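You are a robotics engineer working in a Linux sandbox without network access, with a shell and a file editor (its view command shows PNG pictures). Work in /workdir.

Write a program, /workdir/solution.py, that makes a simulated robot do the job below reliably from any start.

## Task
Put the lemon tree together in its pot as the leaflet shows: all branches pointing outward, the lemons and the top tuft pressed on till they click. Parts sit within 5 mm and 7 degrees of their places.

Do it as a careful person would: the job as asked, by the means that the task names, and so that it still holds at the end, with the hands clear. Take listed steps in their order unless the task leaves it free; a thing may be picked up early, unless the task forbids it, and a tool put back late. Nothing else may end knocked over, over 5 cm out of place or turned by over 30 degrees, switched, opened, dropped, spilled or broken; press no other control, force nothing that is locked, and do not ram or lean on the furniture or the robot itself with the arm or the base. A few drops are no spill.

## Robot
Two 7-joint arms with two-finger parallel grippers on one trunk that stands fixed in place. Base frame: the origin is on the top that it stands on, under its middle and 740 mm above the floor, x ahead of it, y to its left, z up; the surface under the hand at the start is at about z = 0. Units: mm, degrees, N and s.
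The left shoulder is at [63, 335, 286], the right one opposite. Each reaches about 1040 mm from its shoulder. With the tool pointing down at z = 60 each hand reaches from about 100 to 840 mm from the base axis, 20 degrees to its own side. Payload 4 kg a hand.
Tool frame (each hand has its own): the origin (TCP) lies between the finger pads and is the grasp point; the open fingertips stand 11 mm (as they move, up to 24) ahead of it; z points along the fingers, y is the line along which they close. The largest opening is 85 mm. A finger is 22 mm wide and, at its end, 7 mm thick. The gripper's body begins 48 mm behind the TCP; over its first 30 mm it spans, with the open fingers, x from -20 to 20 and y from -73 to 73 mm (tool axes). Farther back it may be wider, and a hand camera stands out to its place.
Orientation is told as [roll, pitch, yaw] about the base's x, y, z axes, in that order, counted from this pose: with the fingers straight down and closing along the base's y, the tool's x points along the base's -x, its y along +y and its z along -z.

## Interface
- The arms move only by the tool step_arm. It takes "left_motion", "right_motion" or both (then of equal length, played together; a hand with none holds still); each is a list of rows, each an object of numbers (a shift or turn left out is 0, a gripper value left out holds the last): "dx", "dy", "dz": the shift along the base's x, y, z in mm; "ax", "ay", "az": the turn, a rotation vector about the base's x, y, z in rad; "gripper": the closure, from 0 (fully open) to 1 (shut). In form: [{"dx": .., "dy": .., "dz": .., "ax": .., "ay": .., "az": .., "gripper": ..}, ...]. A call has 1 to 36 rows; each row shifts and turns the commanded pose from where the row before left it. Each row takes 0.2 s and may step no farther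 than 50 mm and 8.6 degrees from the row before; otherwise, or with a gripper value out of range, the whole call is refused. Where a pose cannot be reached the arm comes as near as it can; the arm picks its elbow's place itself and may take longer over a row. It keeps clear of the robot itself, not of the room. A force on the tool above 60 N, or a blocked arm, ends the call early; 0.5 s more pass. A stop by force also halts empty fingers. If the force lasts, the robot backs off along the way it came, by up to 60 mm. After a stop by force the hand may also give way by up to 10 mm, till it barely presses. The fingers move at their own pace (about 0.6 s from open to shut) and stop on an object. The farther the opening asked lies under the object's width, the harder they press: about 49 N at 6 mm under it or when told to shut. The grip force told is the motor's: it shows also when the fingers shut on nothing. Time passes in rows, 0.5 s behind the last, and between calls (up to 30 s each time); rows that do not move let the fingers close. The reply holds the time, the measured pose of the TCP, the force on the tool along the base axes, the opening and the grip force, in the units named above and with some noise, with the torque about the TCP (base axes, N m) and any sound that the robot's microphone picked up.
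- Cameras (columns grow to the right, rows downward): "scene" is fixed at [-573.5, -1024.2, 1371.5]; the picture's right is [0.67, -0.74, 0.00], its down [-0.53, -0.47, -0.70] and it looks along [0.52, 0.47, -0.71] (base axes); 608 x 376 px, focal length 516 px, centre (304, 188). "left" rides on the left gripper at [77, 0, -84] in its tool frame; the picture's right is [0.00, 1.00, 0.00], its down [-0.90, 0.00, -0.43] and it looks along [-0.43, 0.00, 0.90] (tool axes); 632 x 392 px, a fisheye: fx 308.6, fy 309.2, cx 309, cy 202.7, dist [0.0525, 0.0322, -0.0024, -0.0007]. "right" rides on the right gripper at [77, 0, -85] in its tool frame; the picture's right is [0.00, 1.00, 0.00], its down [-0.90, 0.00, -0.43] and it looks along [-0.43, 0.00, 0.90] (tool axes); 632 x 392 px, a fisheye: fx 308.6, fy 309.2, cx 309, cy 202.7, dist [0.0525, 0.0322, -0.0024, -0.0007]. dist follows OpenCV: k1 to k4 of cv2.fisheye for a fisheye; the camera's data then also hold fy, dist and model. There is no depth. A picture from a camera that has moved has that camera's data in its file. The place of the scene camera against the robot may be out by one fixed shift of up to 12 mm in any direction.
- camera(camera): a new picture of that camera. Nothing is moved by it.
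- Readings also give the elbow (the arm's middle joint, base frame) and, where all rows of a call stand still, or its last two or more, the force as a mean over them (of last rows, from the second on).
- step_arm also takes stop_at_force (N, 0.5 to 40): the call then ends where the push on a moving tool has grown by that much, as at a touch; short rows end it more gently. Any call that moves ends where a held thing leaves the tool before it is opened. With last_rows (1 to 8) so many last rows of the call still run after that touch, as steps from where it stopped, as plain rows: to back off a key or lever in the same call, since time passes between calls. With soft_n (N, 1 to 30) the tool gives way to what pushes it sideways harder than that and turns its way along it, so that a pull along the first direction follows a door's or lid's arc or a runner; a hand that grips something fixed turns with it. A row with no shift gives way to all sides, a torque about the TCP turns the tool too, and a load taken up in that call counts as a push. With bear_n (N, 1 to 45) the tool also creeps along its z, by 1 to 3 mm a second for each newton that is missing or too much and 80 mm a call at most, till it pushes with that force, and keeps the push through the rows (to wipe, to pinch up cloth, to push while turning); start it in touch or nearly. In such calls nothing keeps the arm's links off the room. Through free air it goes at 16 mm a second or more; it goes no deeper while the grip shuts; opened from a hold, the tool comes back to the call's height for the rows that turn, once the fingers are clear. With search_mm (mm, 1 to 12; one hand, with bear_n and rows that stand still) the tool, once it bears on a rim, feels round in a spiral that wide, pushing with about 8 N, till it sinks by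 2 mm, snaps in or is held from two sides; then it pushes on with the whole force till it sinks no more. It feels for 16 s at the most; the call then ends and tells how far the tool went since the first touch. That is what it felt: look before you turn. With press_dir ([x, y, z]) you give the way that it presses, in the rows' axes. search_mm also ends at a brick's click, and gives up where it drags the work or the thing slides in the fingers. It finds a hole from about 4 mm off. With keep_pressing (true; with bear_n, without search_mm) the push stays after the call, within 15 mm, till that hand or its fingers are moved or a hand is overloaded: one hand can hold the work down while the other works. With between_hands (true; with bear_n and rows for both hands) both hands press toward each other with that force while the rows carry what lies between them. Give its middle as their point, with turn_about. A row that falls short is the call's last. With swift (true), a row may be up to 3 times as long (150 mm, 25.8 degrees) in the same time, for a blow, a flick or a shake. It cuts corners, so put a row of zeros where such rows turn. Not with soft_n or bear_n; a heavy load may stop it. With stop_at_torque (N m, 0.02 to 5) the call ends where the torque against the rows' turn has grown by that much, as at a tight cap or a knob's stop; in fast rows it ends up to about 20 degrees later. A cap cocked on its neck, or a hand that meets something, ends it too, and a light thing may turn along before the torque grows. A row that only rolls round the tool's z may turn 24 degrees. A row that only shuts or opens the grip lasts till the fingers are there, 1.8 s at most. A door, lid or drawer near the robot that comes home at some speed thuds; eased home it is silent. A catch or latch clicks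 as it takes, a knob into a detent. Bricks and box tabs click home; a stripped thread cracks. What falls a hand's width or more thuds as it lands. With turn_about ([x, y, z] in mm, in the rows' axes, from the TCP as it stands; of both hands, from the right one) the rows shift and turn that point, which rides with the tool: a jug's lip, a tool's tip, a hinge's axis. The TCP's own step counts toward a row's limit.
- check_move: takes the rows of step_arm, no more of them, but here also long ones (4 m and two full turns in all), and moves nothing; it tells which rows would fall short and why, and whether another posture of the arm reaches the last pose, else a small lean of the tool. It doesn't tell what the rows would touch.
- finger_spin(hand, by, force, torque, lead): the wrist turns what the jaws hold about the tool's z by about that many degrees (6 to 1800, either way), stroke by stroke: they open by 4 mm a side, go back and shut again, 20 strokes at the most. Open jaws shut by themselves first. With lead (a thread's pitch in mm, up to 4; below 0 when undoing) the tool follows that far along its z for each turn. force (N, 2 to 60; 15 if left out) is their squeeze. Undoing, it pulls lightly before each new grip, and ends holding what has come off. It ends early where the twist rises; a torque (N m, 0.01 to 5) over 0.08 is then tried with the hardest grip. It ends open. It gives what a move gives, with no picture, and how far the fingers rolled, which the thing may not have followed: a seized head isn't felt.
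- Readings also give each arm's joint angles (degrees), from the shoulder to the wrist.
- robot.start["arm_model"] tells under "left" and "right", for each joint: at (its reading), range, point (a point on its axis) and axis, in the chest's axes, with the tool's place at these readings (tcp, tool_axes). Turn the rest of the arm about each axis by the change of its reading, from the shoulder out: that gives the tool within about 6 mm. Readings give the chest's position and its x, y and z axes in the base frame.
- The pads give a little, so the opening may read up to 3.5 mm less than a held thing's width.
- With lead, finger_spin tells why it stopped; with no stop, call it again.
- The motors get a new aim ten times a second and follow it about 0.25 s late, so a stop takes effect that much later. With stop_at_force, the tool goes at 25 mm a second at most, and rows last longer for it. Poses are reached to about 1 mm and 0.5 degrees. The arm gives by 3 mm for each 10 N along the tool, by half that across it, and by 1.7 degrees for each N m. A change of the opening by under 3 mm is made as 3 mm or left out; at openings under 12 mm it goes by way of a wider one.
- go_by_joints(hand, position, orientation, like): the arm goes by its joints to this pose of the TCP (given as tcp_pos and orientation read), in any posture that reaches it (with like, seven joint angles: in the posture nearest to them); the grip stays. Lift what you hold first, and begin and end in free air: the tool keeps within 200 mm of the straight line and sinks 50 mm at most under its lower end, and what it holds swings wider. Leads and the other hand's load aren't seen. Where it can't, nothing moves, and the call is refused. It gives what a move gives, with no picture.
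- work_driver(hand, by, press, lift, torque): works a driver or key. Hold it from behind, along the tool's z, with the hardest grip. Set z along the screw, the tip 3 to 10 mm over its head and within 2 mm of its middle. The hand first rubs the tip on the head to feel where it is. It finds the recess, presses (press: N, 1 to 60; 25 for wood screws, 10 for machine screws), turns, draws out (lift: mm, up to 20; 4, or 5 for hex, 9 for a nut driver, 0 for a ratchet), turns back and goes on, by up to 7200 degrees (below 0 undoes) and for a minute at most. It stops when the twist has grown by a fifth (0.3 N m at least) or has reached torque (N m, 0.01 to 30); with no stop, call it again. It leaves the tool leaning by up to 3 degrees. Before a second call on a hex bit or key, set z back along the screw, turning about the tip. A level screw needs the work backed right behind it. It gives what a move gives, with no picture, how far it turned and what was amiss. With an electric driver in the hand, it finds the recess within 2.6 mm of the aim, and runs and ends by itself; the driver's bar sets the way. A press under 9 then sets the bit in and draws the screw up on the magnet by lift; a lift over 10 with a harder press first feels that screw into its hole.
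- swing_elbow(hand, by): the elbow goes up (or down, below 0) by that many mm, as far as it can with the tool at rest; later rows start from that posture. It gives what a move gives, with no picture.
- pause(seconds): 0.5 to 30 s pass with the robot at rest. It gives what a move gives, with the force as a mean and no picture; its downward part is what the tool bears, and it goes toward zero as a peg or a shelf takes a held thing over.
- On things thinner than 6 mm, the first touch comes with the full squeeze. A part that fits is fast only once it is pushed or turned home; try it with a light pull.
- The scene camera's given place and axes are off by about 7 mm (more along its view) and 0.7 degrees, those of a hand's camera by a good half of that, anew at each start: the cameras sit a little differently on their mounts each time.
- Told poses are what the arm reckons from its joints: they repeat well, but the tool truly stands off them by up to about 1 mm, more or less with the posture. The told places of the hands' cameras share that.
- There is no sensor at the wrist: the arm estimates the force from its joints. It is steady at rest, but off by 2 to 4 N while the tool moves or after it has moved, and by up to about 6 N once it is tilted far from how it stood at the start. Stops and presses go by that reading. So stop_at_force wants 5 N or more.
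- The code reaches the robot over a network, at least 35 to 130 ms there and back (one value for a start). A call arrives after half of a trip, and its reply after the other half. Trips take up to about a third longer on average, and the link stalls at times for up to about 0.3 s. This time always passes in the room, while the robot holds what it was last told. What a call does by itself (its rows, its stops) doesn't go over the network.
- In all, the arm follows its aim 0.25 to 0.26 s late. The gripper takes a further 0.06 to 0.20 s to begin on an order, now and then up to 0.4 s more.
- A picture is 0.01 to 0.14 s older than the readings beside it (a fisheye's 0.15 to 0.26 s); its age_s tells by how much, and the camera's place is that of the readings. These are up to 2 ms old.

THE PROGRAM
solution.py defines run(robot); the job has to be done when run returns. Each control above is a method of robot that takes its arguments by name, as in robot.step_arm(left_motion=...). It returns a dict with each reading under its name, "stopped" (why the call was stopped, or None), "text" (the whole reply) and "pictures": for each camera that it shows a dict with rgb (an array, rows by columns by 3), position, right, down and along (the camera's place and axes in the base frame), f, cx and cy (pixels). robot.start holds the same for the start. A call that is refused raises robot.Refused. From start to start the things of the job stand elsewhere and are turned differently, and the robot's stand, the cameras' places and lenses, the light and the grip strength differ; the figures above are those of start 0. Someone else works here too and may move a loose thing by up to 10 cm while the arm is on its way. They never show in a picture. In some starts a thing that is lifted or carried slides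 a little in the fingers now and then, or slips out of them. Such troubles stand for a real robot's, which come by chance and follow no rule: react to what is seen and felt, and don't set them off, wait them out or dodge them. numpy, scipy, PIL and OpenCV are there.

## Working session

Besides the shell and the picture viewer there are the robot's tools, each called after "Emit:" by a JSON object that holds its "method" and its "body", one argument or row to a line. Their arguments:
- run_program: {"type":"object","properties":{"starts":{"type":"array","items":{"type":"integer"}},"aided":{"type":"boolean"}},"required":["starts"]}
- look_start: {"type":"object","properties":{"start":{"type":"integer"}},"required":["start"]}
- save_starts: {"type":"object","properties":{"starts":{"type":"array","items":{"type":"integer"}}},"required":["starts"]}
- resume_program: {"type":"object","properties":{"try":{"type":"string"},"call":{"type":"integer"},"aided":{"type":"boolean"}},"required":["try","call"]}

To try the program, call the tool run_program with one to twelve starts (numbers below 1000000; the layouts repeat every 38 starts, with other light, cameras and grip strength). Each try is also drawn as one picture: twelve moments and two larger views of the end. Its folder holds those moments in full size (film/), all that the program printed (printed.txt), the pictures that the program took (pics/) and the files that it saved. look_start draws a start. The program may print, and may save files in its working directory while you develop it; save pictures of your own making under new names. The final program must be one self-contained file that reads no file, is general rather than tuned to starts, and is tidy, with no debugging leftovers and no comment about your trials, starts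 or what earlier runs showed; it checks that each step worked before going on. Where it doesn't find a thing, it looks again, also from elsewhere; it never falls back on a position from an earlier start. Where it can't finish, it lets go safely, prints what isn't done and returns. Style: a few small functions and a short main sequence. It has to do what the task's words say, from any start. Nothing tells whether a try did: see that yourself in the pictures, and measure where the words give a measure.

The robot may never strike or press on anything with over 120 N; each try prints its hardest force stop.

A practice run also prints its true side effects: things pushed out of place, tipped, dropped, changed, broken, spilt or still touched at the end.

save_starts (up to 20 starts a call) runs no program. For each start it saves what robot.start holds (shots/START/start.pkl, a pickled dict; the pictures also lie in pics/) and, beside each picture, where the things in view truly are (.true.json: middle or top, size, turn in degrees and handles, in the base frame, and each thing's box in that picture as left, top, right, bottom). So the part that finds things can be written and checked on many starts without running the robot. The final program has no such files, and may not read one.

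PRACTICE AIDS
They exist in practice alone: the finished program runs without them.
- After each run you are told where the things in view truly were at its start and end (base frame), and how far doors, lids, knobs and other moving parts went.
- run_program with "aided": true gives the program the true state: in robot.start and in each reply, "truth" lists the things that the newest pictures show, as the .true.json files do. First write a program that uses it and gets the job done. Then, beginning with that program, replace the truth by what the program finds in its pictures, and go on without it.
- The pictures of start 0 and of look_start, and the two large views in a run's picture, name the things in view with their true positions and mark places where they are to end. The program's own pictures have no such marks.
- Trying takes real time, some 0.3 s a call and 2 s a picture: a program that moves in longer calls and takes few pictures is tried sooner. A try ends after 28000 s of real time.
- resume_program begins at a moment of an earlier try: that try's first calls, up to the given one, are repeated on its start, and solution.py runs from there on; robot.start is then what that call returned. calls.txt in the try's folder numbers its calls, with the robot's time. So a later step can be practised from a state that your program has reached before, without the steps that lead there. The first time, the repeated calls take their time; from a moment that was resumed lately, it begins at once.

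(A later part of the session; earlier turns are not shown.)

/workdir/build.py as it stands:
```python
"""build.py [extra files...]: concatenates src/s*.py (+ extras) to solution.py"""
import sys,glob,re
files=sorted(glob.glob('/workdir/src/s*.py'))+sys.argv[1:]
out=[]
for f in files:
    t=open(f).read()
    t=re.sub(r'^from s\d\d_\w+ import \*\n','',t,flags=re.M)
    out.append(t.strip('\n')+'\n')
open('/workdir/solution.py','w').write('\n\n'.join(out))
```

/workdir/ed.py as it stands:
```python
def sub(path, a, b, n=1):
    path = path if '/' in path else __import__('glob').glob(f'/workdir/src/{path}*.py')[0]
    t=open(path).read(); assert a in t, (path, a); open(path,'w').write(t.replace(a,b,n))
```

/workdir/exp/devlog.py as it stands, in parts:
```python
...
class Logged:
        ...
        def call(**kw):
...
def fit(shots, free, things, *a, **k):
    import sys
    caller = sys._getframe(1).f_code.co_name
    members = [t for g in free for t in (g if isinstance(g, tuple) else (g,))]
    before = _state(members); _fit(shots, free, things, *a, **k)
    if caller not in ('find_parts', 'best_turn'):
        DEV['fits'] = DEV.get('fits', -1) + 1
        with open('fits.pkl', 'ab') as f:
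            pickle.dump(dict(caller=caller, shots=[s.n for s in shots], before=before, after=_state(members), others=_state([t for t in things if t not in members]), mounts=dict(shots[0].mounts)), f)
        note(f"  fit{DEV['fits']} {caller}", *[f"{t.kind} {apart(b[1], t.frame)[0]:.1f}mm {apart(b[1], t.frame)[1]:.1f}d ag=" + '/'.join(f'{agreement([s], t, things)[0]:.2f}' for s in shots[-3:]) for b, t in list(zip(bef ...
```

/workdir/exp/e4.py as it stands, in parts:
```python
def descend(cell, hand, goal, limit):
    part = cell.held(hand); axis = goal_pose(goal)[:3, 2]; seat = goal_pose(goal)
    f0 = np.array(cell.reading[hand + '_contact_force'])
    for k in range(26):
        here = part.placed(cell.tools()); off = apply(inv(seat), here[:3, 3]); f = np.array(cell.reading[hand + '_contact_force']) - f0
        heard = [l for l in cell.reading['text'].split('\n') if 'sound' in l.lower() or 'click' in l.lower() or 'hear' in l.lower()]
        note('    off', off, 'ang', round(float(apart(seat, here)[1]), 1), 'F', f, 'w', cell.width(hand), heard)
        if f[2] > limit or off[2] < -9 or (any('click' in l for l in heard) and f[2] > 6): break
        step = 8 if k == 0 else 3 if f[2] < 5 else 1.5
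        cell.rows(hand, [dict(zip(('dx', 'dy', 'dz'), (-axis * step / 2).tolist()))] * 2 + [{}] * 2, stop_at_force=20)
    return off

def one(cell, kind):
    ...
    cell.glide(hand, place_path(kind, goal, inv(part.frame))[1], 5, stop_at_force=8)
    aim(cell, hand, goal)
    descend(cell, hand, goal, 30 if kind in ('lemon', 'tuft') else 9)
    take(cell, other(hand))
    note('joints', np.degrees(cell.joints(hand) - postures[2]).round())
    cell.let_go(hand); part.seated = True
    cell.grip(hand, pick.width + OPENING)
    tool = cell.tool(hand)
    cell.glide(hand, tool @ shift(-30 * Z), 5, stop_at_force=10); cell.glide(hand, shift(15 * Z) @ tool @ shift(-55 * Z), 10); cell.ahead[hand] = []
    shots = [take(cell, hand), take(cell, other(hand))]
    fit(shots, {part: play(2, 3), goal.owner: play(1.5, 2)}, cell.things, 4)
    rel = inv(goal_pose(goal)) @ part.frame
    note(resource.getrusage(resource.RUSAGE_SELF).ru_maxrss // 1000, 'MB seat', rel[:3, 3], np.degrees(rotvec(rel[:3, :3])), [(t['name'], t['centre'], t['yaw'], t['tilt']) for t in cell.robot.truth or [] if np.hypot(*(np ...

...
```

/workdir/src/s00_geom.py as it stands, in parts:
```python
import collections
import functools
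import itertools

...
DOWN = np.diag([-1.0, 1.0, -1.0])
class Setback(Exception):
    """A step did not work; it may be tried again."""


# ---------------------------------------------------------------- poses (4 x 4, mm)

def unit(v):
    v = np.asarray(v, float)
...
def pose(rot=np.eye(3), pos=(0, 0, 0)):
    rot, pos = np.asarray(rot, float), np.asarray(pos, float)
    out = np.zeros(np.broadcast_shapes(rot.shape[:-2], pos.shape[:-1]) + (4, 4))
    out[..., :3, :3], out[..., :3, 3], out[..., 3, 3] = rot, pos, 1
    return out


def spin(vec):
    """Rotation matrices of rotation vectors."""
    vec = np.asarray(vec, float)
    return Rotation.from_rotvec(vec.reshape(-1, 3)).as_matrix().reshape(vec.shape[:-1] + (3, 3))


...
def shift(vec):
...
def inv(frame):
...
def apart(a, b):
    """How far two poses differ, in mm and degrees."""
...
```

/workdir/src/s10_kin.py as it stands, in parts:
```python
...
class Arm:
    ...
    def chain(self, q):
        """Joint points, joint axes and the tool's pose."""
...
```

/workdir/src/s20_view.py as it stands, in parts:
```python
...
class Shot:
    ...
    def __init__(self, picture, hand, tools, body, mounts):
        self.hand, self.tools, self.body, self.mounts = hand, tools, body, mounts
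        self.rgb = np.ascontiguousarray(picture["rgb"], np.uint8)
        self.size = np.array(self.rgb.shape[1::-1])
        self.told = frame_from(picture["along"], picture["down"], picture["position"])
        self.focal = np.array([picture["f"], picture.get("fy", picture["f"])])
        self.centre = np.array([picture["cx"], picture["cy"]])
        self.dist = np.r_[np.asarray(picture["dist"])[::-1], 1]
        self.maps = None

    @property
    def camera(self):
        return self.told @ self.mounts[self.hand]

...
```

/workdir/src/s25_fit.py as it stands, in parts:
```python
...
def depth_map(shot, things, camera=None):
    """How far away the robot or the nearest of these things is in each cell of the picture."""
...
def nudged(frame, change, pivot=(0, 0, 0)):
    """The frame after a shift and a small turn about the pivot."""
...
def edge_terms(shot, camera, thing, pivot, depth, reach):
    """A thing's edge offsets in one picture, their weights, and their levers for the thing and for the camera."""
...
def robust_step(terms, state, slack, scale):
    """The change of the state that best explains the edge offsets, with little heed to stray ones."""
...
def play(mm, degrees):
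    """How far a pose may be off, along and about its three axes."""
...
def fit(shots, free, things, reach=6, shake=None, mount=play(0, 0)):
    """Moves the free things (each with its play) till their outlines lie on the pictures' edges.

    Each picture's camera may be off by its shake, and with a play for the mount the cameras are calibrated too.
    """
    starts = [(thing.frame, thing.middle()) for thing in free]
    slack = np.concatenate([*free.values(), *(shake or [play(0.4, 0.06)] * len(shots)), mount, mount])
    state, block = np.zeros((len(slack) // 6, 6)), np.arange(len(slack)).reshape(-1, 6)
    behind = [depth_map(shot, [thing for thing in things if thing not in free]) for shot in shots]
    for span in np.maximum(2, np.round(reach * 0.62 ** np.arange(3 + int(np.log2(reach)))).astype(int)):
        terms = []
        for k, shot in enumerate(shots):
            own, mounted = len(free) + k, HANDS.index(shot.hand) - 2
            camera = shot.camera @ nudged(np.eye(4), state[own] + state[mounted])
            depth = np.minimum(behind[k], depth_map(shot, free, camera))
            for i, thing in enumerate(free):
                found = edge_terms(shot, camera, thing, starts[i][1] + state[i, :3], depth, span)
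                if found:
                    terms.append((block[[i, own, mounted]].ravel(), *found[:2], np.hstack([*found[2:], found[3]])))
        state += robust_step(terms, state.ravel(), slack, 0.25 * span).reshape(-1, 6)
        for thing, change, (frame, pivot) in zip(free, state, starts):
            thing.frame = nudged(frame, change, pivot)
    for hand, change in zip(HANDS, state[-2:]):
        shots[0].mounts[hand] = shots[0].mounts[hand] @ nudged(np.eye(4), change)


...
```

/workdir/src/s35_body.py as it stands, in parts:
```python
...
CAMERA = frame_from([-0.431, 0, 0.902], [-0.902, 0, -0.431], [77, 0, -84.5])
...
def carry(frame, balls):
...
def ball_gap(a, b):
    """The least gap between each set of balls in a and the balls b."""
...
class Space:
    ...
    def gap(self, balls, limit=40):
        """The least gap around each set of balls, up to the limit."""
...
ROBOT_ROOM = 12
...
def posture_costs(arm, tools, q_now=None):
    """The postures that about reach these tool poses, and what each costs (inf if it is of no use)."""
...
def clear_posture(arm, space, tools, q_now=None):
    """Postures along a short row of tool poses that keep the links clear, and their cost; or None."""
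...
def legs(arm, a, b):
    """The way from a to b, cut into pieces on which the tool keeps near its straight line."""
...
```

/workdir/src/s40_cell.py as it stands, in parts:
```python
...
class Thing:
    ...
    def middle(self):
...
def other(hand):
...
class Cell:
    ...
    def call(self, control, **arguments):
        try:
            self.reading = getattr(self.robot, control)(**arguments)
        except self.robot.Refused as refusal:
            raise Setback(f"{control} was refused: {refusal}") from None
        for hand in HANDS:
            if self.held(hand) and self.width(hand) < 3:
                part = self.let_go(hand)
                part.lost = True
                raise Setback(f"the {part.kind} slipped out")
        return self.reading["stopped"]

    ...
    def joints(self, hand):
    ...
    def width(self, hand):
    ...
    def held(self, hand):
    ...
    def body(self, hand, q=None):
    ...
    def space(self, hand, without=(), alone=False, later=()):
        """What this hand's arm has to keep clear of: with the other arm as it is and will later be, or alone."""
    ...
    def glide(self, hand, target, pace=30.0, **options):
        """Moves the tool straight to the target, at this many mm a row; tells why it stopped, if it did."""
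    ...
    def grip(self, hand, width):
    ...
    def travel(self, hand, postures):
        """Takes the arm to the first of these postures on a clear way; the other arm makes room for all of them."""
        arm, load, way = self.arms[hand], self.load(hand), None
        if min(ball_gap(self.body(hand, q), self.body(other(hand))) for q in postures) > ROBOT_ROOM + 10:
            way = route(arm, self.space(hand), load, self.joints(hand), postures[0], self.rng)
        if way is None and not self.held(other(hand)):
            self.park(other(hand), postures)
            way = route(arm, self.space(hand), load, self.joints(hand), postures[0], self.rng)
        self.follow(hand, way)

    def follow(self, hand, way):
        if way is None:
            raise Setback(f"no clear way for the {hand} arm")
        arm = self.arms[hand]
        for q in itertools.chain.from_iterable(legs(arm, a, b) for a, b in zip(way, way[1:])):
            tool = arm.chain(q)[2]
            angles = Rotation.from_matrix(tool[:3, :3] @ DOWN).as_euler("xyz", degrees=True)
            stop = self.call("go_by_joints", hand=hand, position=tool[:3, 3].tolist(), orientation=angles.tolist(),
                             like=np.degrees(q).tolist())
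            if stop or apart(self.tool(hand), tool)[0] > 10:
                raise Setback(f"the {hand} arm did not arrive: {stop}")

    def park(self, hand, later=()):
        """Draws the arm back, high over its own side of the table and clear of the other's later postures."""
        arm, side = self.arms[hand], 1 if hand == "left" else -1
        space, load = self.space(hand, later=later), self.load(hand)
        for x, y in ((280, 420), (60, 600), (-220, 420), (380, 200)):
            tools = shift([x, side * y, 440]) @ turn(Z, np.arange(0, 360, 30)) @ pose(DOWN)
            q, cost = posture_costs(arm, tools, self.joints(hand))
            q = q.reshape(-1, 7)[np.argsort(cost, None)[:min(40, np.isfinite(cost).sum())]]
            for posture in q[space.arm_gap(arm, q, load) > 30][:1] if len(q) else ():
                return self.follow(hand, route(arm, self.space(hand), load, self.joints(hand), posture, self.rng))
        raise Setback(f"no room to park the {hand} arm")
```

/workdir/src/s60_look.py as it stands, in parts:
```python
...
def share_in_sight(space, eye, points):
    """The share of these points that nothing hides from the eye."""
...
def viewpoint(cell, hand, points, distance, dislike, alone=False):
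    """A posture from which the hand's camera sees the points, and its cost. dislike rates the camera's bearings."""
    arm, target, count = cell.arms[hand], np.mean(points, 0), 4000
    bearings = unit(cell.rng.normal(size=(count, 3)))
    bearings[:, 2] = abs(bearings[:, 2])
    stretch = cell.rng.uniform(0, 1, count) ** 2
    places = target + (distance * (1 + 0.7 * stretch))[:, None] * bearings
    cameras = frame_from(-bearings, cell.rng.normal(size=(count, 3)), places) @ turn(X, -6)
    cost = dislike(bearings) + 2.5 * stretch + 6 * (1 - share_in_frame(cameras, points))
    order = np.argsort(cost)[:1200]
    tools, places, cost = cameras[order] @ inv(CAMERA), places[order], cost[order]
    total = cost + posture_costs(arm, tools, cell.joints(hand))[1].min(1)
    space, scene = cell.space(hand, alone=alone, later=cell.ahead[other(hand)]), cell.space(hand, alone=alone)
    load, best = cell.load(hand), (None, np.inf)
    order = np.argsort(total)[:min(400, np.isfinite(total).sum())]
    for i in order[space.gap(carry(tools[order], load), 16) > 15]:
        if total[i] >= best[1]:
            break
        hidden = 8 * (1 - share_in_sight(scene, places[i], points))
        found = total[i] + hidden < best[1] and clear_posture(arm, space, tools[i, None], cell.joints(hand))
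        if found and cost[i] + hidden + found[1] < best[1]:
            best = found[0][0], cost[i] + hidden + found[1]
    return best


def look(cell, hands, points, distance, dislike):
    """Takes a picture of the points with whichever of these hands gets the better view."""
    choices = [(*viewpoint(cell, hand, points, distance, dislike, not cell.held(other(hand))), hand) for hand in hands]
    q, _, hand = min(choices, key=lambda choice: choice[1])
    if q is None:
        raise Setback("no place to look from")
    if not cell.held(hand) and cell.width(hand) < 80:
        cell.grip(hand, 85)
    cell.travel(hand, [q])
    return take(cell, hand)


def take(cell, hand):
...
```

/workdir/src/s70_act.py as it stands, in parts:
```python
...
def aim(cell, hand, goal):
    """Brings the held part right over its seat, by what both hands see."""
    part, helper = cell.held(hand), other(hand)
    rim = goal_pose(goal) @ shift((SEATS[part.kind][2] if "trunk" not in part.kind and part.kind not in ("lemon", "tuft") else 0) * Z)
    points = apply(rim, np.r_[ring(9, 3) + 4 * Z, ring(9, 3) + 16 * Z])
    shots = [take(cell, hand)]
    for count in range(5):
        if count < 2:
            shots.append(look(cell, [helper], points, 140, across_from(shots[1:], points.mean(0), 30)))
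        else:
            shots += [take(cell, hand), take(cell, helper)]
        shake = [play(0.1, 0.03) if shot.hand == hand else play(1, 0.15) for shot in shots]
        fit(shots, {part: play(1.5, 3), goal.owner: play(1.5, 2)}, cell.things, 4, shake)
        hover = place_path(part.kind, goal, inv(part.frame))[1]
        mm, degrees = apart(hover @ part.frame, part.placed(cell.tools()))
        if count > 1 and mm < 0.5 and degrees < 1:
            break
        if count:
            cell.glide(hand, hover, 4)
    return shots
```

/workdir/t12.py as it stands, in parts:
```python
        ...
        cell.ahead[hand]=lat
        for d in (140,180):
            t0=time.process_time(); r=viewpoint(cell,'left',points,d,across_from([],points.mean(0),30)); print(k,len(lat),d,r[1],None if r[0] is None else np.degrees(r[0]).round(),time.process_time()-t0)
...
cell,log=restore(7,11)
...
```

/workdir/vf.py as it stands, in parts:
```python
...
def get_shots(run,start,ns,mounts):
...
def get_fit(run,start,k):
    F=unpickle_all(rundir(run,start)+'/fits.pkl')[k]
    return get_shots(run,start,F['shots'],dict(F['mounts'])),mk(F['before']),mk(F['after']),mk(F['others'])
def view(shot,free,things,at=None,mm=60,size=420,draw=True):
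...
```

View /workdir/v/a.png

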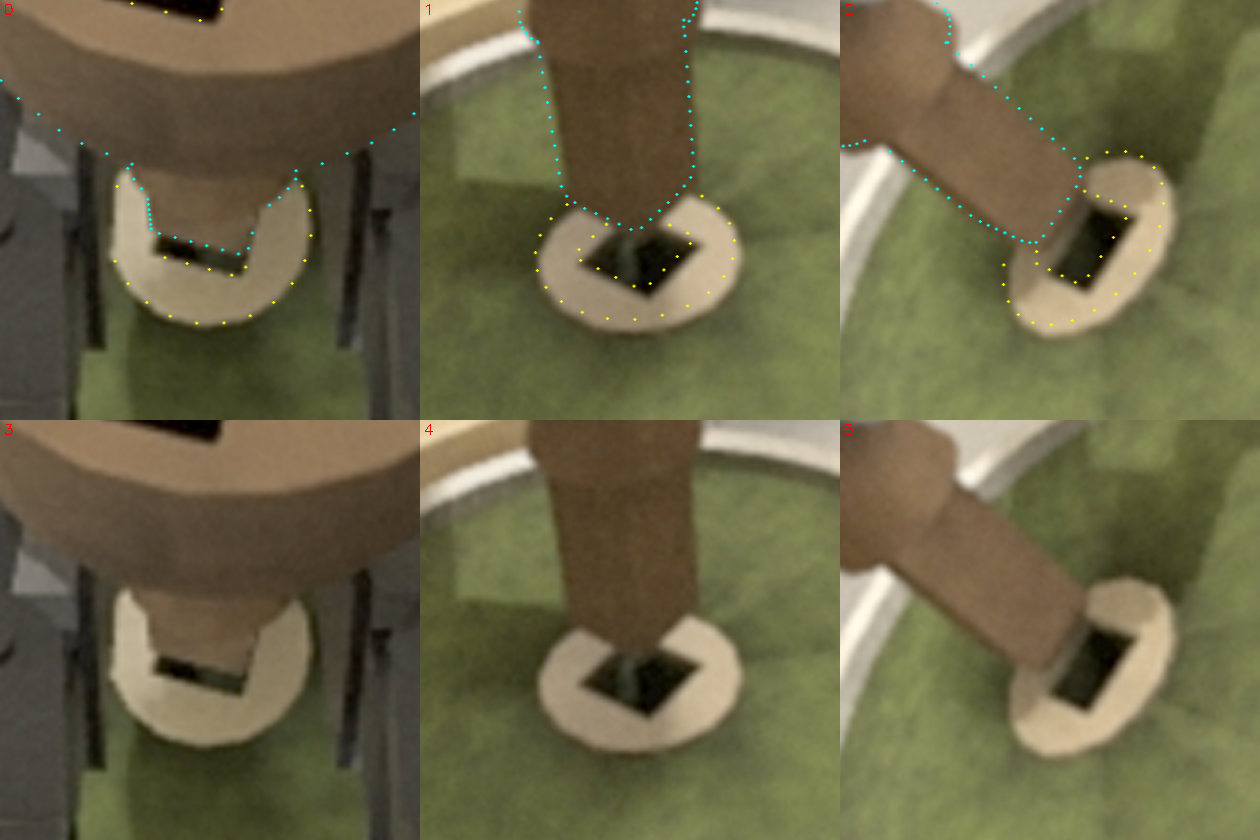

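```bash
cd /workdir && python3 - <<'E'
from ed import sub
sub('s20', "        self.maps = None\n", "        self.maps, self.shake = None, np.zeros(6)\n")
sub('s20', "return self.told @ self.mounts[self.hand]", "return self.told @ self.mounts[self.hand] @ pose(spin(self.shake[3:]), self.shake[:3])")
sub('s25', '''    Each picture's camera may be off by its shake, and with a play for the mount the cameras are calibrated too.
    """
    starts = [(thing.frame, thing.middle()) for thing in free]
    slack = np.concatenate([*free.values(), *(shake or [play(0.4, 0.06)] * len(shots)), mount, mount])
    state, block = np.zeros((len(slack) // 6, 6)), np.arange(len(slack)).reshape(-1, 6)
''','''    A tuple of things moves as one. Each picture's camera may be off by its shake, which it keeps if that is given;
    with a play for the mount the cameras are calibrated too.
    """
    groups = [group if isinstance(group, tuple) else (group,) for group in free]
    pivots, starts = [group[0].middle() for group in groups], {thing: thing.frame for group in groups for thing in group}
    slack = np.concatenate([*free.values(), *(shake or [play(0.4, 0.06)] * len(shots)), mount, mount])
    state, block = np.zeros((len(slack) // 6, 6)), np.arange(len(slack)).reshape(-1, 6)
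    state[len(free):-2] = [shot.shake for shot in shots]
''')
sub('s25', "if thing not in free]) for shot in shots]", "if thing not in starts]) for shot in shots]")
sub('s25', '''            camera = shot.camera @ nudged(np.eye(4), state[own] + state[mounted])
            depth = np.minimum(behind[k], depth_map(shot, free, camera))
            for i, thing in enumerate(free):
                found = edge_terms(shot, camera, thing, starts[i][1] + state[i, :3], depth, span)
                if found:
                    terms.append((block[[i, own, mounted]].ravel(), *found[:2], np.hstack([*found[2:], found[3]])))
        state += robust_step(terms, state.ravel(), slack, 0.25 * span).reshape(-1, 6)
        for thing, change, (frame, pivot) in zip(free, state, starts):
            thing.frame = nudged(frame, change, pivot)
''','''            camera = shot.told @ shot.mounts[shot.hand] @ nudged(np.eye(4), state[own] + state[mounted])
            depth = np.minimum(behind[k], depth_map(shot, starts, camera))
            for i, thing in ((i, thing) for i, group in enumerate(groups) for thing in group):
                found = edge_terms(shot, camera, thing, pivots[i] + state[i, :3], depth, span)
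                if found:
                    terms.append((block[[i, own, mounted]].ravel(), *found[:2], np.hstack([*found[2:], found[3]])))
        state += robust_step(terms, state.ravel(), slack, 0.25 * span).reshape(-1, 6)
        for group, change, pivot in zip(groups, state, pivots):
            for thing in group:
                thing.frame = nudged(starts[thing], change, pivot)
    for shot, change in zip(shots, state[len(free):] if shake else ()):
        shot.shake = change
''')
sub('s60', '''    order = np.argsort(cost)[:1200]
    tools, places, cost = cameras[order] @ inv(CAMERA), places[order], cost[order]
    total = cost + posture_costs(arm, tools, cell.joints(hand))[1].min(1)
''','''    tools = cameras @ inv(CAMERA)
''')
sub('s60', '''    order = np.argsort(total)[:min(400, np.isfinite(total).sum())]
    for i in order[space.gap(carry(tools[order], load), 16) > 15]:
        if total[i] >= best[1]:
            break
        hidden = 8 * (1 - share_in_sight(scene, places[i], points))
        found = total[i] + hidden < best[1] and clear_posture(arm, space, tools[i, None], cell.joints(hand))
        if found and cost[i] + hidden + found[1] < best[1]:
            best = found[0][0], cost[i] + hidden + found[1]
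    return best
''','''    for batch in np.array_split(np.argsort(cost), 20)[:15]:
        if cost[batch[0]] + 1 >= best[1]:
            break
        total = cost[batch] + posture_costs(arm, tools[batch], cell.joints(hand))[1].min(1)
        total[space.gap(carry(tools[batch], load), 20) < 18] = np.inf
        for bound, i in sorted(zip(total, batch)):
            if bound >= best[1]:
                break
            hidden = 8 * (1 - share_in_sight(scene, places[i], points))
            found = bound + hidden < best[1] and clear_posture(arm, space, tools[i, None], cell.joints(hand))
            if found and cost[i] + hidden + found[1] < best[1]:
                best = found[0][0], cost[i] + hidden + found[1]
    return best
''')
sub('s60', '''    choices = [(*viewpoint(cell, hand, points, distance, dislike, not cell.held(other(hand))), hand) for hand in hands]
    q, _, hand = min(choices, key=lambda choice: choice[1])
    if q is None:
        raise Setback("no place to look from")
    if not cell.held(hand) and cell.width(hand) < 80:
        cell.grip(hand, 85)
    cell.travel(hand, [q])
    return take(cell, hand)
''','''    for far in distance * np.array([1, 1.1, 1.25, 1.5]):
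        choices = [(*viewpoint(cell, hand, points, far, dislike, not cell.held(other(hand))), hand) for hand in hands]
        q, _, hand = min(choices, key=lambda choice: choice[1])
        if q is not None:
            with contextlib.suppress(NoWay):
                cell.travel(hand, [q])
                return take(cell, hand)
    raise Setback("no place to look from")
''')
sub('s00', "import collections\n", "import collections\nimport contextlib\n")
sub('s00', '''tried again."""
''','''tried again."""


class NoWay(Setback):
    """An arm cannot get to a posture."""
''')
sub('s40', 'raise Setback(f"{control} was refused', 'raise NoWay(f"{control} was refused')
sub('s40', 'raise Setback(f"no room to park', 'raise NoWay(f"no room to park')
sub('s40', '''        if min(ball_gap(self.body(hand, q), self.body(other(hand))) for q in postures) > ROBOT_ROOM + 10:''',
'''        if min(ball_gap(self.body(hand, q), self.body(other(hand))) for q in postures) > ROBOT_ROOM + 5:''')
sub('s40', '''            raise Setback(f"no clear way for the {hand} arm")
        arm = self.arms[hand]
        for q in itertools.chain.from_iterable(legs(arm, a, b) for a, b in zip(way, way[1:])):
            tool = arm.chain(q)[2]
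            angles = Rotation.from_matrix(tool[:3, :3] @ DOWN).as_euler("xyz", degrees=True)
            stop = self.call("go_by_joints", hand=hand, position=tool[:3, 3].tolist(), orientation=angles.tolist(),
                             like=np.degrees(q).tolist())
            if stop or apart(self.tool(hand), tool)[0] > 10:
                raise Setback(f"the {hand} arm did not arrive: {stop}")
''','''            raise NoWay(f"no clear way for the {hand} arm")
        for a, b in zip(way, way[1:]):
            for q in legs(self.arms[hand], a, b):
                try:
                    self.swing(hand, q)
                except NoWay:
                    self.swing(hand, 0.6 * self.joints(hand) + 0.4 * q)
                    self.swing(hand, q)

    def swing(self, hand, q):
        tool = self.arms[hand].chain(q)[2]
        angles = Rotation.from_matrix(tool[:3, :3] @ DOWN).as_euler("xyz", degrees=True)
        stop = self.call("go_by_joints", hand=hand, position=tool[:3, 3].tolist(), orientation=angles.tolist(),
                         like=np.degrees(q).tolist())
        if stop or apart(self.tool(hand), tool)[0] > 10:
            raise Setback(f"the {hand} arm did not arrive: {stop}")
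        if abs(self.joints(hand) - q).max() > 0.5:
            raise NoWay(f"the {hand} arm took another posture")
''')
sub('s70', "points, 140, across", "points, 160, across")
sub('s70', "goal.owner: play(1.5, 2)}", "goal.owner: play(1.5, (0.3, 0.3, 2) if goal.owner.kind == 'pot' else 2)}")
sub('/workdir/exp/e4.py', "cell.glide(hand, shift(15 * Z) @ tool @ shift(-55 * Z), 10); cell.ahead[hand] = []", "cell.glide(hand, shift(15 * Z) @ tool @ shift(-55 * Z), 10); cell.ahead[hand] = []; cell.grip(hand, 85)")
sub('/workdir/exp/e4.py', "fit(shots, {part: play(2, 3), goal.owner: play(1.5, 2)}, cell.things, 4)", "fit(shots, {part: play(2, 3), goal.owner: play(1.5, 2)}, cell.things, 4, [play(1, .15)] * 2)")
sub('/workdir/exp/e4.py', "step = 8 if k == 0 else 3 if f[2] < 5 else 1.5", "step = 8 if k == 0 else 1.5 if f[2] > 5 else 8 if off[2] > 14 else 3")
sub('/workdir/vf.py', "    return get_shots(run,start,F['shots'],dict(F['mounts'])),", "    S=get_shots(run,start,F['shots'],dict(F['mounts']))\n    for s,k in zip(S,F.get('shakes',[])): s.shake=k\n    return S,")
sub('/workdir/exp/devlog.py', "shots=[s.n for s in shots],", "shots=[s.n for s in shots], shakes=[s.shake for s in shots],")
sub('/workdir/t12.py', "(140,180)", "(160,)")
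E
python3 t12.py | head -6; python3 build.py exp/devlog.py exp/e4.py
```

```text
9 0 160 3.0250881879888034 [-45.  61. -35.  99. -20.  69.  91.] 2.1122017609999997
9 3 160 4.2456333168453195 [-37.  62. -17.  88. -31.  88.  68.] 3.3467728169999997
7 0 160 2.291827996095864 [ -30.   62.  -17.   83.  -23.   93. -126.] 1.5622443109999997
7 3 160 3.6549627241555855 [-35.  60. -17.  85. -23.  92. -89.] 3.537182155
0 0 160 2.377215326932032 [ 82.  55. -18.  96.  86.  89. 145.] 1.0016651309999993
0 3 160 3.4155526801361926 [ 11.  60.   0.  76. -64.  95.  66.] 2.2194462440000002
```

Emit:
{"method": "run_program", "body": {
  "starts": [0,9,11,7],
  "aided": true
}}

```text
start 0: the program ran to its end; ended at 278 s after 162 calls; force stops 0; side effects: lt branch1 is still touched; picture: runs/008_start0/film.png
truly, at the start (base frame, mm): painted pot middle [400.0, -152.0, 40.0], turned 21.0 degrees; thick trunk middle [391.0, -509.0, 18.0], turned 107.0 degrees; thin trunk middle [583.0, -241.0, 21.0], turned 125.0 degrees; long branch middle [211.0, -142.0, 20.0], turned 180.0 degrees; blossom sprig middle [129.0, -472.0, 20.0], turned -71.0 degrees; long branch middle [282.0, 294.0, 20.0], turned 177.0 degrees; blossom sprig middle [178.0, -361.0, 25.0], turned 4.0 degrees; long branch middle [420.0, 213.0, 37.0], turned 93.0 degrees; blossom sprig middle [314.0, -543.0, 20.0], turned 94.0 degrees; long branch middle [506.0, 217.0, 37.0], turned 93.0 degrees; blossom sprig middle [632.0, -468.0, 20.0], turned 178.0 degrees; imitation lemon middle [256.0, 52.0, 61.0], turned -87.0 degrees; imitation lemon middle [342.0, 57.0, 61.0], turned -87.0 degrees; imitation lemon middle [428.0, 61.0, 61.0], turned -87.0 degrees; imitation lemon middle [514.0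, 65.0, 61.0], turned -87.0 degrees; leaf tuft middle [490.0, -345.0, 72.0], turned -90.0 degrees
truly, at the end (base frame, mm): painted pot middle [400.0, -152.0, 40.0], turned 21.0 degrees; thick trunk middle [400.0, -152.0, 96.0], turned -159.0 degrees; thin trunk middle [583.0, -241.0, 21.0], turned 125.0 degrees; blossom sprig middle [129.0, -472.0, 20.0], turned -71.0 degrees; long branch middle [471.0, 447.0, 333.0], turned 121.0 degrees; blossom sprig middle [178.0, -361.0, 25.0], turned 4.0 degrees; long branch middle [420.0, 213.0, 37.0], turned 93.0 degrees; blossom sprig middle [314.0, -543.0, 20.0], turned 94.0 degrees; blossom sprig middle [632.0, -468.0, 20.0], turned 178.0 degrees; imitation lemon middle [256.0, 52.0, 61.0], turned -87.0 degrees; imitation lemon middle [342.0, 57.0, 61.0], turned -87.0 degrees; imitation lemon middle [428.0, 61.0, 61.0], turned -87.0 degrees; imitation lemon middle [514.0, 65.0, 61.0], turned -87.0 degrees; leaf tuft middle [490.0, -345.0, 72.0], turned -90.0 degrees; lemon tree leaflet middle [672.0, 165.0, 133.0], turned -92.0 degrees; lemon board middle [383.0, 94.0, 21.0], turned -87.0 degrees

start 9: the program ran to its end; ended at 170 s after 89 calls; force stops 0; side effects: none; picture: runs/008_start9/film.png
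truly, at the start (base frame, mm): painted pot middle [388.0, 176.0, 40.0], turned -47.0 degrees; thick trunk middle [122.0, 122.0, 17.0], turned -157.0 degrees; thin trunk middle [204.0, 121.0, 21.0], turned -117.0 degrees; long branch middle [179.0, 569.0, 37.0], turned 85.0 degrees; blossom sprig middle [153.0, -183.0, 18.0], turned 83.0 degrees; long branch middle [265.0, 562.0, 37.0], turned 85.0 degrees; blossom sprig middle [187.0, 24.0, 20.0], turned -1.0 degrees; long branch middle [351.0, 555.0, 37.0], turned 85.0 degrees; blossom sprig middle [373.0, -189.0, 45.0], turned -90.0 degrees; long branch middle [436.0, 547.0, 37.0], turned 85.0 degrees; blossom sprig middle [619.0, -131.0, 20.0], turned 122.0 degrees; imitation lemon middle [167.0, 417.0, 61.0], turned -95.0 degrees; imitation lemon middle [252.0, 410.0, 61.0], turned -95.0 degrees; imitation lemon middle [338.0, 403.0, 61.0], turned -95.0 degrees; imitation lemon middle [424.0, 395.0, 61.0], turned -95.0 degrees; leaf tuft middle [440.0, -45.0, 72.0], turned -90.0 degrees
truly, at the end (base frame, mm): painted pot middle [388.0, 176.0, 40.0], turned -47.0 degrees; thick trunk middle [122.0, 122.0, 17.0], turned -157.0 degrees; thin trunk middle [204.0, 121.0, 21.0], turned -117.0 degrees; long branch middle [179.0, 569.0, 37.0], turned 85.0 degrees; blossom sprig middle [153.0, -183.0, 18.0], turned 83.0 degrees; long branch middle [265.0, 562.0, 37.0], turned 85.0 degrees; blossom sprig middle [187.0, 24.0, 20.0], turned -1.0 degrees; long branch middle [351.0, 555.0, 37.0], turned 85.0 degrees; blossom sprig middle [373.0, -189.0, 45.0], turned -90.0 degrees; long branch middle [436.0, 547.0, 37.0], turned 85.0 degrees; blossom sprig middle [619.0, -131.0, 20.0], turned 122.0 degrees; imitation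 lemon middle [167.0, 417.0, 61.0], turned -95.0 degrees; imitation lemon middle [252.0, 410.0, 61.0], turned -95.0 degrees; imitation lemon middle [338.0, 403.0, 61.0], turned -95.0 degrees; imitation lemon middle [424.0, 395.0, 61.0], turned -95.0 degrees; leaf tuft middle [440.0, -45.0, 72.0], turned -90.0 degrees

start 11: the program ran to its end; ended at 182 s after 100 calls; force stops 0; side effects: lt lower is still touched; picture: runs/008_start11/film.png
truly, at the start (base frame, mm): painted pot middle [571.0, -285.0, 40.0], turned -167.0 degrees; thick trunk middle [336.0, -444.0, 48.0], turned -39.0 degrees; thin trunk middle [179.0, -379.0, 21.0], turned 176.0 degrees; long branch middle [192.0, 175.0, 20.0], turned 58.0 degrees; blossom sprig middle [63.0, -537.0, 20.0], turned 14.0 degrees; long branch middle [251.0, -216.0, 20.0], turned 153.0 degrees; blossom sprig middle [415.0, -190.0, 20.0], turned 70.0 degrees; long branch middle [422.0, 112.0, 37.0], turned 86.0 degrees; blossom sprig middle [413.0, -541.0, 37.0], turned 75.0 degrees; long branch middle [508.0, 106.0, 37.0], turned 86.0 degrees; blossom sprig middle [649.0, -613.0, 20.0], turned 152.0 degrees; imitation lemon middle [239.0, -27.0, 61.0], turned -94.0 degrees; imitation lemon middle [325.0, -34.0, 61.0], turned -94.0 degrees; imitation lemon middle [410.0, -40.0, 61.0], turned -94.0 degrees; imitation lemon middle [496.0, -46.0, 61.0], turned -94.0 degrees; leaf tuft middle [529.0, -420.0, 72.0], turned -91.0 degrees
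truly, at the end (base frame, mm): painted pot middle [571.0, -285.0, 40.0], turned -167.0 degrees; thick trunk middle [571.0, -286.0, 141.0], turned 103.0 degrees; thin trunk middle [179.0, -379.0, 21.0], turned 176.0 degrees; long branch middle [192.0, 175.0, 20.0], turned 58.0 degrees; blossom sprig middle [63.0, -537.0, 20.0], turned 14.0 degrees; long branch middle [251.0, -216.0, 20.0], turned 153.0 degrees; blossom sprig middle [415.0, -190.0, 20.0], turned 70.0 degrees; long branch middle [422.0, 112.0, 37.0], turned 86.0 degrees; blossom sprig middle [413.0, -541.0, 37.0], turned 75.0 degrees; long branch middle [508.0, 106.0, 37.0], turned 86.0 degrees; blossom sprig middle [649.0, -613.0, 20.0], turned 152.0 degrees; imitation lemon middle [239.0, -27.0, 61.0], turned -94.0 degrees; imitation lemon middle [325.0, -34.0, 61.0], turned -94.0 degrees; imitation lemon middle [410.0, -40.0, 61.0], turned -94.0 degrees; imitation lemon middle [496.0, -46.0, 61.0], turned -94.0 degrees; leaf tuft middle [529.0, -420.0, 72.0], turned -91.0 degrees

start 7: the program ran to its end; ended at 533 s after 288 calls; force stops 0; side effects: lt lemon0 is still touched; picture: runs/008_start7/film.png
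truly, at the start (base frame, mm): painted pot middle [353.0, 224.0, 40.0], turned 106.0 degrees; thick trunk middle [519.0, -6.0, 17.0], turned -142.0 degrees; thin trunk middle [560.0, 157.0, 21.0], turned 159.0 degrees; long branch middle [176.0, 225.0, 20.0], turned -17.0 degrees; blossom sprig middle [349.0, 48.0, 20.0], turned 25.0 degrees; long branch middle [294.0, 572.0, 37.0], turned 101.0 degrees; blossom sprig middle [420.0, -229.0, 45.0], turned -92.0 degrees; long branch middle [379.0, 587.0, 37.0], turned 101.0 degrees; blossom sprig middle [288.0, -190.0, 20.0], turned -69.0 degrees; long branch middle [463.0, 603.0, 37.0], turned 101.0 degrees; blossom sprig middle [518.0, -203.0, 37.0], turned 81.0 degrees; imitation lemon middle [238.0, 406.0, 61.0], turned -79.0 degrees; imitation lemon middle [322.0, 422.0, 61.0], turned -79.0 degrees; imitation lemon middle [407.0, 437.0, 61.0], turned -79.0 degrees; imitation lemon middle [492.0, 453.0, 61.0], turned -79.0 degrees; leaf tuft middle [577.0, -89.0, 72.0], turned -92.0 degrees
truly, at the end (base frame, mm): painted pot middle [353.0, 224.0, 40.0], turned 106.0 degrees; thick trunk middle [352.0, 225.0, 96.0], turned 106.0 degrees; thin trunk middle [560.0, 157.0, 21.0], turned 159.0 degrees; long branch middle [331.0, 298.0, 158.0], turned 106.0 degrees; blossom sprig middle [349.0, 48.0, 20.0], turned 25.0 degrees; long branch middle [294.0, 571.0, 37.0], turned 101.0 degrees; blossom sprig middle [420.0, -229.0, 45.0], turned -92.0 degrees; long branch middle [278.0, 205.0, 158.0], turned -164.0 degrees; blossom sprig middle [288.0, -190.0, 20.0], turned -69.0 degrees; long branch middle [463.0, 603.0, 37.0], turned 101.0 degrees; blossom sprig middle [518.0, -203.0, 37.0], turned 81.0 degrees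; imitation lemon middle [267.0, 202.0, 229.0], turned 23.0 degrees; imitation lemon middle [322.0, 422.0, 61.0], turned -79.0 degrees; imitation lemon middle [407.0, 437.0, 61.0], turned -79.0 degrees; imitation lemon middle [492.0, 453.0, 61.0], turned -79.0 degrees; leaf tuft middle [577.0, -89.0, 72.0], turned -92.0 degrees
```

```bash
cd /workdir; for k in 0 9 11; do echo "--- $k"; tail -n 7 runs/008_start$k/notes.txt | cut -c1-200; done; echo --- 7;  tail -n +8 runs/008_start7/notes.txt | cut -c1-210
```

```text
--- 0
[147 t=253 r=276 c=70] pick right 0.1 11.2 tool z [ 0.15 -0.01 -0.99]
[152 t=264 r=283 c=70]   fit11 measure branch 0.5mm 0.1d ag=0.83/0.96/0.93
[158 t=272 r=289 c=70]   fit12 pick_up branch 1.5mm 0.1d ag=0.81
[158 t=272 r=289 c=70] held 11.2 [-0.6, -1.2, -0.8]
[160 t=275 r=293 c=71] REFUSED go_by_joints it found no way there; nothing moved
[162 t=278 r=295 c=71] REFUSED go_by_joints it found no way there; nothing moved
[162 t=278 r=295 c=71] SETBACK go_by_joints was refused: it found no way there; nothing moved
--- 9
[89 t=169 r=192 c=55] SETBACK no seat
[89 t=169 r=192 c=55] SETBACK no seat
[89 t=169 r=192 c=55] SETBACK no seat
[89 t=169 r=192 c=55] SETBACK no seat
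[89 t=169 r=192 c=55] SETBACK no seat
[89 t=169 r=192 c=55] SETBACK no seat
[89 t=169 r=192 c=55] SETBACK no seat
--- 11
[85 t=154 r=181 c=52]   fit3 measure thick trunk 0.8mm 1.4d ag=0.79/0.82
[85 t=154 r=182 c=53] pick right 4.6 47.5 tool z [ 0.01  0.29 -0.96]
[89 t=161 r=187 c=53]   fit4 measure thick trunk 0.3mm 1.3d ag=0.77/0.81/0.81
[95 t=170 r=195 c=53]   fit5 pick_up thick trunk 0.6mm 0.9d ag=0.91
[95 t=170 r=195 c=53] held 47.6 [-2.6, 0.2, -0.3]
[97 t=178 r=206 c=55] tool z [ 0.22 -0.94 -0.27]
[100 t=181 r=234 c=79] SETBACK no place to look from
--- 7
[89 t=165 r=187 c=53]   fit4 measure thick trunk 0.3mm 0.1d ag=0.97/0.97/0.98
[95 t=174 r=195 c=53]   fit5 pick_up thick trunk 0.3mm 1.0d ag=0.93
[95 t=174 r=195 c=53] held 47.6 [-2.8, -0.1, -0.4]
[98 t=182 r=205 c=55] REFUSED go_by_joints it found no way there; nothing moved
[100 t=187 r=209 c=55] tool z [ 0.69  0.2  -0.7 ]
[106 t=196 r=221 c=57]   fit6 aim thick trunk 0.9mm 0.1d ag=0.96/0.92 pot 1.0mm 0.3d ag=1.00/0.00
[109 t=204 r=232 c=61]   fit7 aim thick trunk 0.3mm 0.5d ag=0.96/0.92/0.98 pot 0.2mm 0.3d ag=1.00/0.00/1.00
[114 t=207 r=238 c=61]   fit8 aim thick trunk 0.2mm 0.2d ag=0.99/0.93/0.97 pot 0.3mm 0.2d ag=1.00/1.00/1.00
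[114 t=207 r=238 c=61]     off [-0.18  0.2  44.77] ang 0.3 F [0. 0. 0.] w 47.6 []
[115 t=209 r=239 c=61]     off [-0.55  0.37 36.97] ang 0.3 F [-0.4  0.8  1. ] w 47.6 []
[116 t=210 r=241 c=61]     off [-0.13 -0.2  28.46] ang 0.2 F [-0.8  0.4  2.1] w 47.6 []
[117 t=212 r=242 c=61]     off [-0.28  0.01 20.85] ang 0.2 F [-1.  -0.3 -0.4] w 47.6 []
[118 t=213 r=244 c=61]     off [-0.29 -0.02 12.75] ang 0.2 F [ 0.3 -0.3 -0.1] w 47.6 []
[119 t=214 r=245 c=61]     off [-0.15 -0.15  9.77] ang 0.3 F [-1.  -0.3 -0.4] w 47.6 []
[120 t=216 r=246 c=61]     off [-0.24  0.27  6.57] ang 0.3 F [-1.3 -1.   1.4] w 47.6 []
[121 t=217 r=247 c=61]     off [-0.24  0.26  3.87] ang 0.3 F [-1.1 -0.1  1.2] w 47.6 []
[122 t=219 r=249 c=61]     off [-0.37  0.18  1.07] ang 0.3 F [-1.1 -0.3  1.3] w 47.6 []
[123 t=220 r=250 c=61]     off [-0.37  0.18  1.07] ang 0.3 F [-1.7 -1.7  6.2] w 47.6 []
[124 t=221 r=252 c=61]     off [-0.37  0.18  1.07] ang 0.3 F [-1.9 -2.2  7.6] w 47.6 []
[125 t=223 r=253 c=61]     off [-0.34  0.27  1.07] ang 0.3 F [-2.3 -3.1 10.6] w 47.6 []
[127 t=224 r=255 c=61] joints [ 1.  0.  1. -1. -1. -1. -0.]
[135 t=232 r=263 c=62]   fit9 one thick trunk 0.1mm 0.8d ag=0.95/0.96 pot 0.4mm 0.2d ag=0.80/0.67
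[135 t=232 r=263 c=62] 295 MB seat [-0.24  0.27  1.3 ] [0.01 0.05 0.67] [('painted pot', [353.0, 224.0, 40.0], 106.0, 0), ('thick trunk', [353.0, 224.0, 96.0], 105.0, 0)]
[135 t=232 r=268 c=67] == branch [179.25 225.56  24.1 ]
[145 t=261 r=291 c=72]   fit10 measure branch 0.9mm 0.2d ag=0.88/0.94
[145 t=261 r=292 c=73] pick right 0.1 11.2 tool z [-0.15  0.04 -0.99]
[152 t=274 r=300 c=73]   fit11 measure branch 0.3mm 0.2d ag=0.89/0.96/0.94
[158 t=282 r=307 c=73]   fit12 pick_up branch 0.8mm 0.1d ag=0.87
[158 t=282 r=307 c=73] held 11.3 [-1.7, 1.1, 0.0]
[160 t=291 r=317 c=74] tool z [-0. -0. -1.]
[169 t=319 r=354 c=86]   fit13 aim branch 0.4mm 0.2d ag=0.89/0.68 thick trunk 1.0mm 0.4d ag=1.00/0.95
[173 t=327 r=365 c=89]   fit14 aim branch 0.0mm 0.0d ag=0.89/0.69/0.75 thick trunk 0.2mm 0.1d ag=1.00/0.95/0.96
[178 t=330 r=369 c=90]   fit15 aim branch 0.1mm 0.1d ag=0.75/0.84/0.77 thick trunk 0.3mm 0.1d ag=0.96/1.00/0.97
[178 t=330 r=369 c=90]     off [-0.2  -0.17 32.79] ang 0.2 F [0. 0. 0.] w 11.3 []
[179 t=332 r=371 c=90]     off [-0.12 -1.03 25.19] ang 0.2 F [-1.  -0.6  0.2] w 11.3 []
[180 t=333 r=372 c=90]     off [-0.31 -0.99 16.69] ang 0.2 F [-0.4  1.1  0.8] w 11.3 []
[181 t=335 r=374 c=90]     off [ 0.06 -0.79  8.79] ang 0.2 F [ 0.   0.5 -0.5] w 11.3 []
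[182 t=336 r=375 c=90]     off [ 0.13 -0.92  6.49] ang 0.2 F [-0.5  0.1 -1.3] w 11.3 []
[183 t=338 r=376 c=90]     off [ 0.23 -0.95  2.39] ang 0.2 F [ 0.6  0.6 -1.1] w 11.3 []
[184 t=339 r=378 c=90]     off [ 0.64 -0.96  2.09] ang 0.2 F [-0.4  0.5  1.5] w 11.3 []
[185 t=340 r=379 c=90]     off [ 0.98 -1.04  2.03] ang 0.4 F [-0.2  0.4  5.9] w 11.3 []
[186 t=342 r=381 c=90]     off [ 0.8  -0.53  1.99] ang 0.4 F [-0.4  0.8  7.6] w 11.3 []
[187 t=343 r=382 c=90]     off [ 0.97 -1.12  1.93] ang 0.5 F [-1.   0.8 10. ] w 11.3 []
[189 t=344 r=384 c=90] joints [-1.  1. -3. -2.  2.  1. -1.]
[197 t=352 r=391 c=90]   fit16 one branch 1.2mm 2.3d ag=0.82/0.75 thick trunk 0.3mm 0.8d ag=0.98/0.92
[197 t=352 r=391 c=90] 296 MB seat [ 0.01 -0.1   2.76] [ 0.25  1.61 -0.1 ] [('long branch', [332.0, 299.0, 158.0], 106.0, 3)]
[197 t=352 r=393 c=92] == branch [378.77 590.13  42.1 ]
[207 t=398 r=437 c=112]   fit17 measure branch 0.6mm 0.3d ag=0.89/0.93
[207 t=398 r=438 c=113] pick left 0.6 11.2 tool z [-0.04  0.22 -0.97]
[211 t=406 r=443 c=113]   fit18 measure branch 0.5mm 0.2d ag=0.89/0.93/0.73
[217 t=414 r=451 c=113]   fit19 pick_up branch 2.5mm 1.4d ag=0.77
[217 t=414 r=451 c=113] held 11.3 [0.8, 0.7, -0.7]
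[219 t=423 r=460 c=115] tool z [-0.26 -0.07 -0.96]
[225 t=434 r=472 c=117]   fit20 aim branch 2.0mm 1.7d ag=0.76/0.84 thick trunk 0.6mm 0.5d ag=0.92/0.87
[228 t=440 r=480 c=120]   fit21 aim branch 0.1mm 0.2d ag=0.77/0.85/0.94 thick trunk 0.3mm 0.2d ag=0.92/0.86/0.90
[233 t=444 r=485 c=120]   fit22 aim branch 0.1mm 0.0d ag=0.94/0.77/0.92 thick trunk 0.2mm 0.1d ag=0.90/0.92/0.91
[238 t=447 r=490 c=121]   fit23 aim branch 0.1mm 0.0d ag=0.92/0.76/0.93 thick trunk 0.1mm 0.0d ag=0.90/0.94/0.91
[243 t=450 r=495 c=121]   fit24 aim branch 0.1mm 0.0d ag=0.93/0.77/0.93 thick trunk 0.1mm 0.0d ag=0.91/0.93/0.90
[244 t=452 r=496 c=121]     off [-0.01  0.05 32.51] ang 0.0 F [0. 0. 0.] w 11.3 []
[245 t=453 r=497 c=121]     off [-0.02 -0.15 25.01] ang 0.0 F [0.5 0.1 0.5] w 11.3 []
[246 t=455 r=498 c=121]     off [-0.33  0.03 16.71] ang 0.0 F [ 0.8 -0.7  0.5] w 11.3 []
[247 t=456 r=500 c=121]     off [-0.04 -0.26  8.41] ang 0.0 F [-0.5 -0.2  0.1] w 11.3 []
[248 t=457 r=501 c=121]     off [-0.34  0.09  5.31] ang 0.0 F [0.1 0.8 0.6] w 11.3 []
[249 t=459 r=502 c=121]     off [-0.28  0.25  2.5 ] ang 0.0 F [-0.5  0.4  0.4] w 11.3 []
[250 t=460 r=503 c=121]     off [-0.13  0.63  2.02] ang 0.3 F [-1.7  0.1  7. ] w 11.3 []
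[251 t=461 r=505 c=121]     off [0.38 0.59 1.62] ang 0.3 F [-2.7 -0.4  9.2] w 11.3 []
[253 t=462 r=507 c=121] joints [ 1. -2. -1.  1.  2. -2. -3.]
[261 t=471 r=514 c=122]   fit25 one branch 1.3mm 2.4d ag=0.78/0.88 thick trunk 0.4mm 0.9d ag=0.93/0.87
[261 t=471 r=514 c=122] 296 MB seat [0.03 0.11 2.92] [-0.32  1.7   0.21] [('long branch', [278.0, 205.0, 158.0], -164.0, 3)]
[261 t=471 r=517 c=125] == lemon [238.01 406.3   58.58]
[268 t=494 r=539 c=133]   fit26 measure lemon 0.4mm 2.7d ag=1.00/1.00
[268 t=494 r=539 c=133] pick right 0.0 44.6 tool z [ 0.05  0.25 -0.97]
[274 t=508 r=549 c=134]   fit27 measure lemon 0.4mm 1.6d ag=1.00/1.00/1.00
[280 t=516 r=557 c=134]   fit28 pick_up lemon 1.4mm 4.5d ag=0.72
[280 t=516 r=557 c=134] held 44.1 [-1.6, 0.7, -1.0]
[282 t=525 r=564 c=135] tool z [-0.29  0.02 -0.96]
[288 t=533 r=576 c=138]   fit29 aim lemon 1.1mm 1.4d ag=0.79/0.81 branch 1.8mm 0.6d ag=0.89/0.85
[288 t=533 r=594 c=156] SETBACK no place to look from
```

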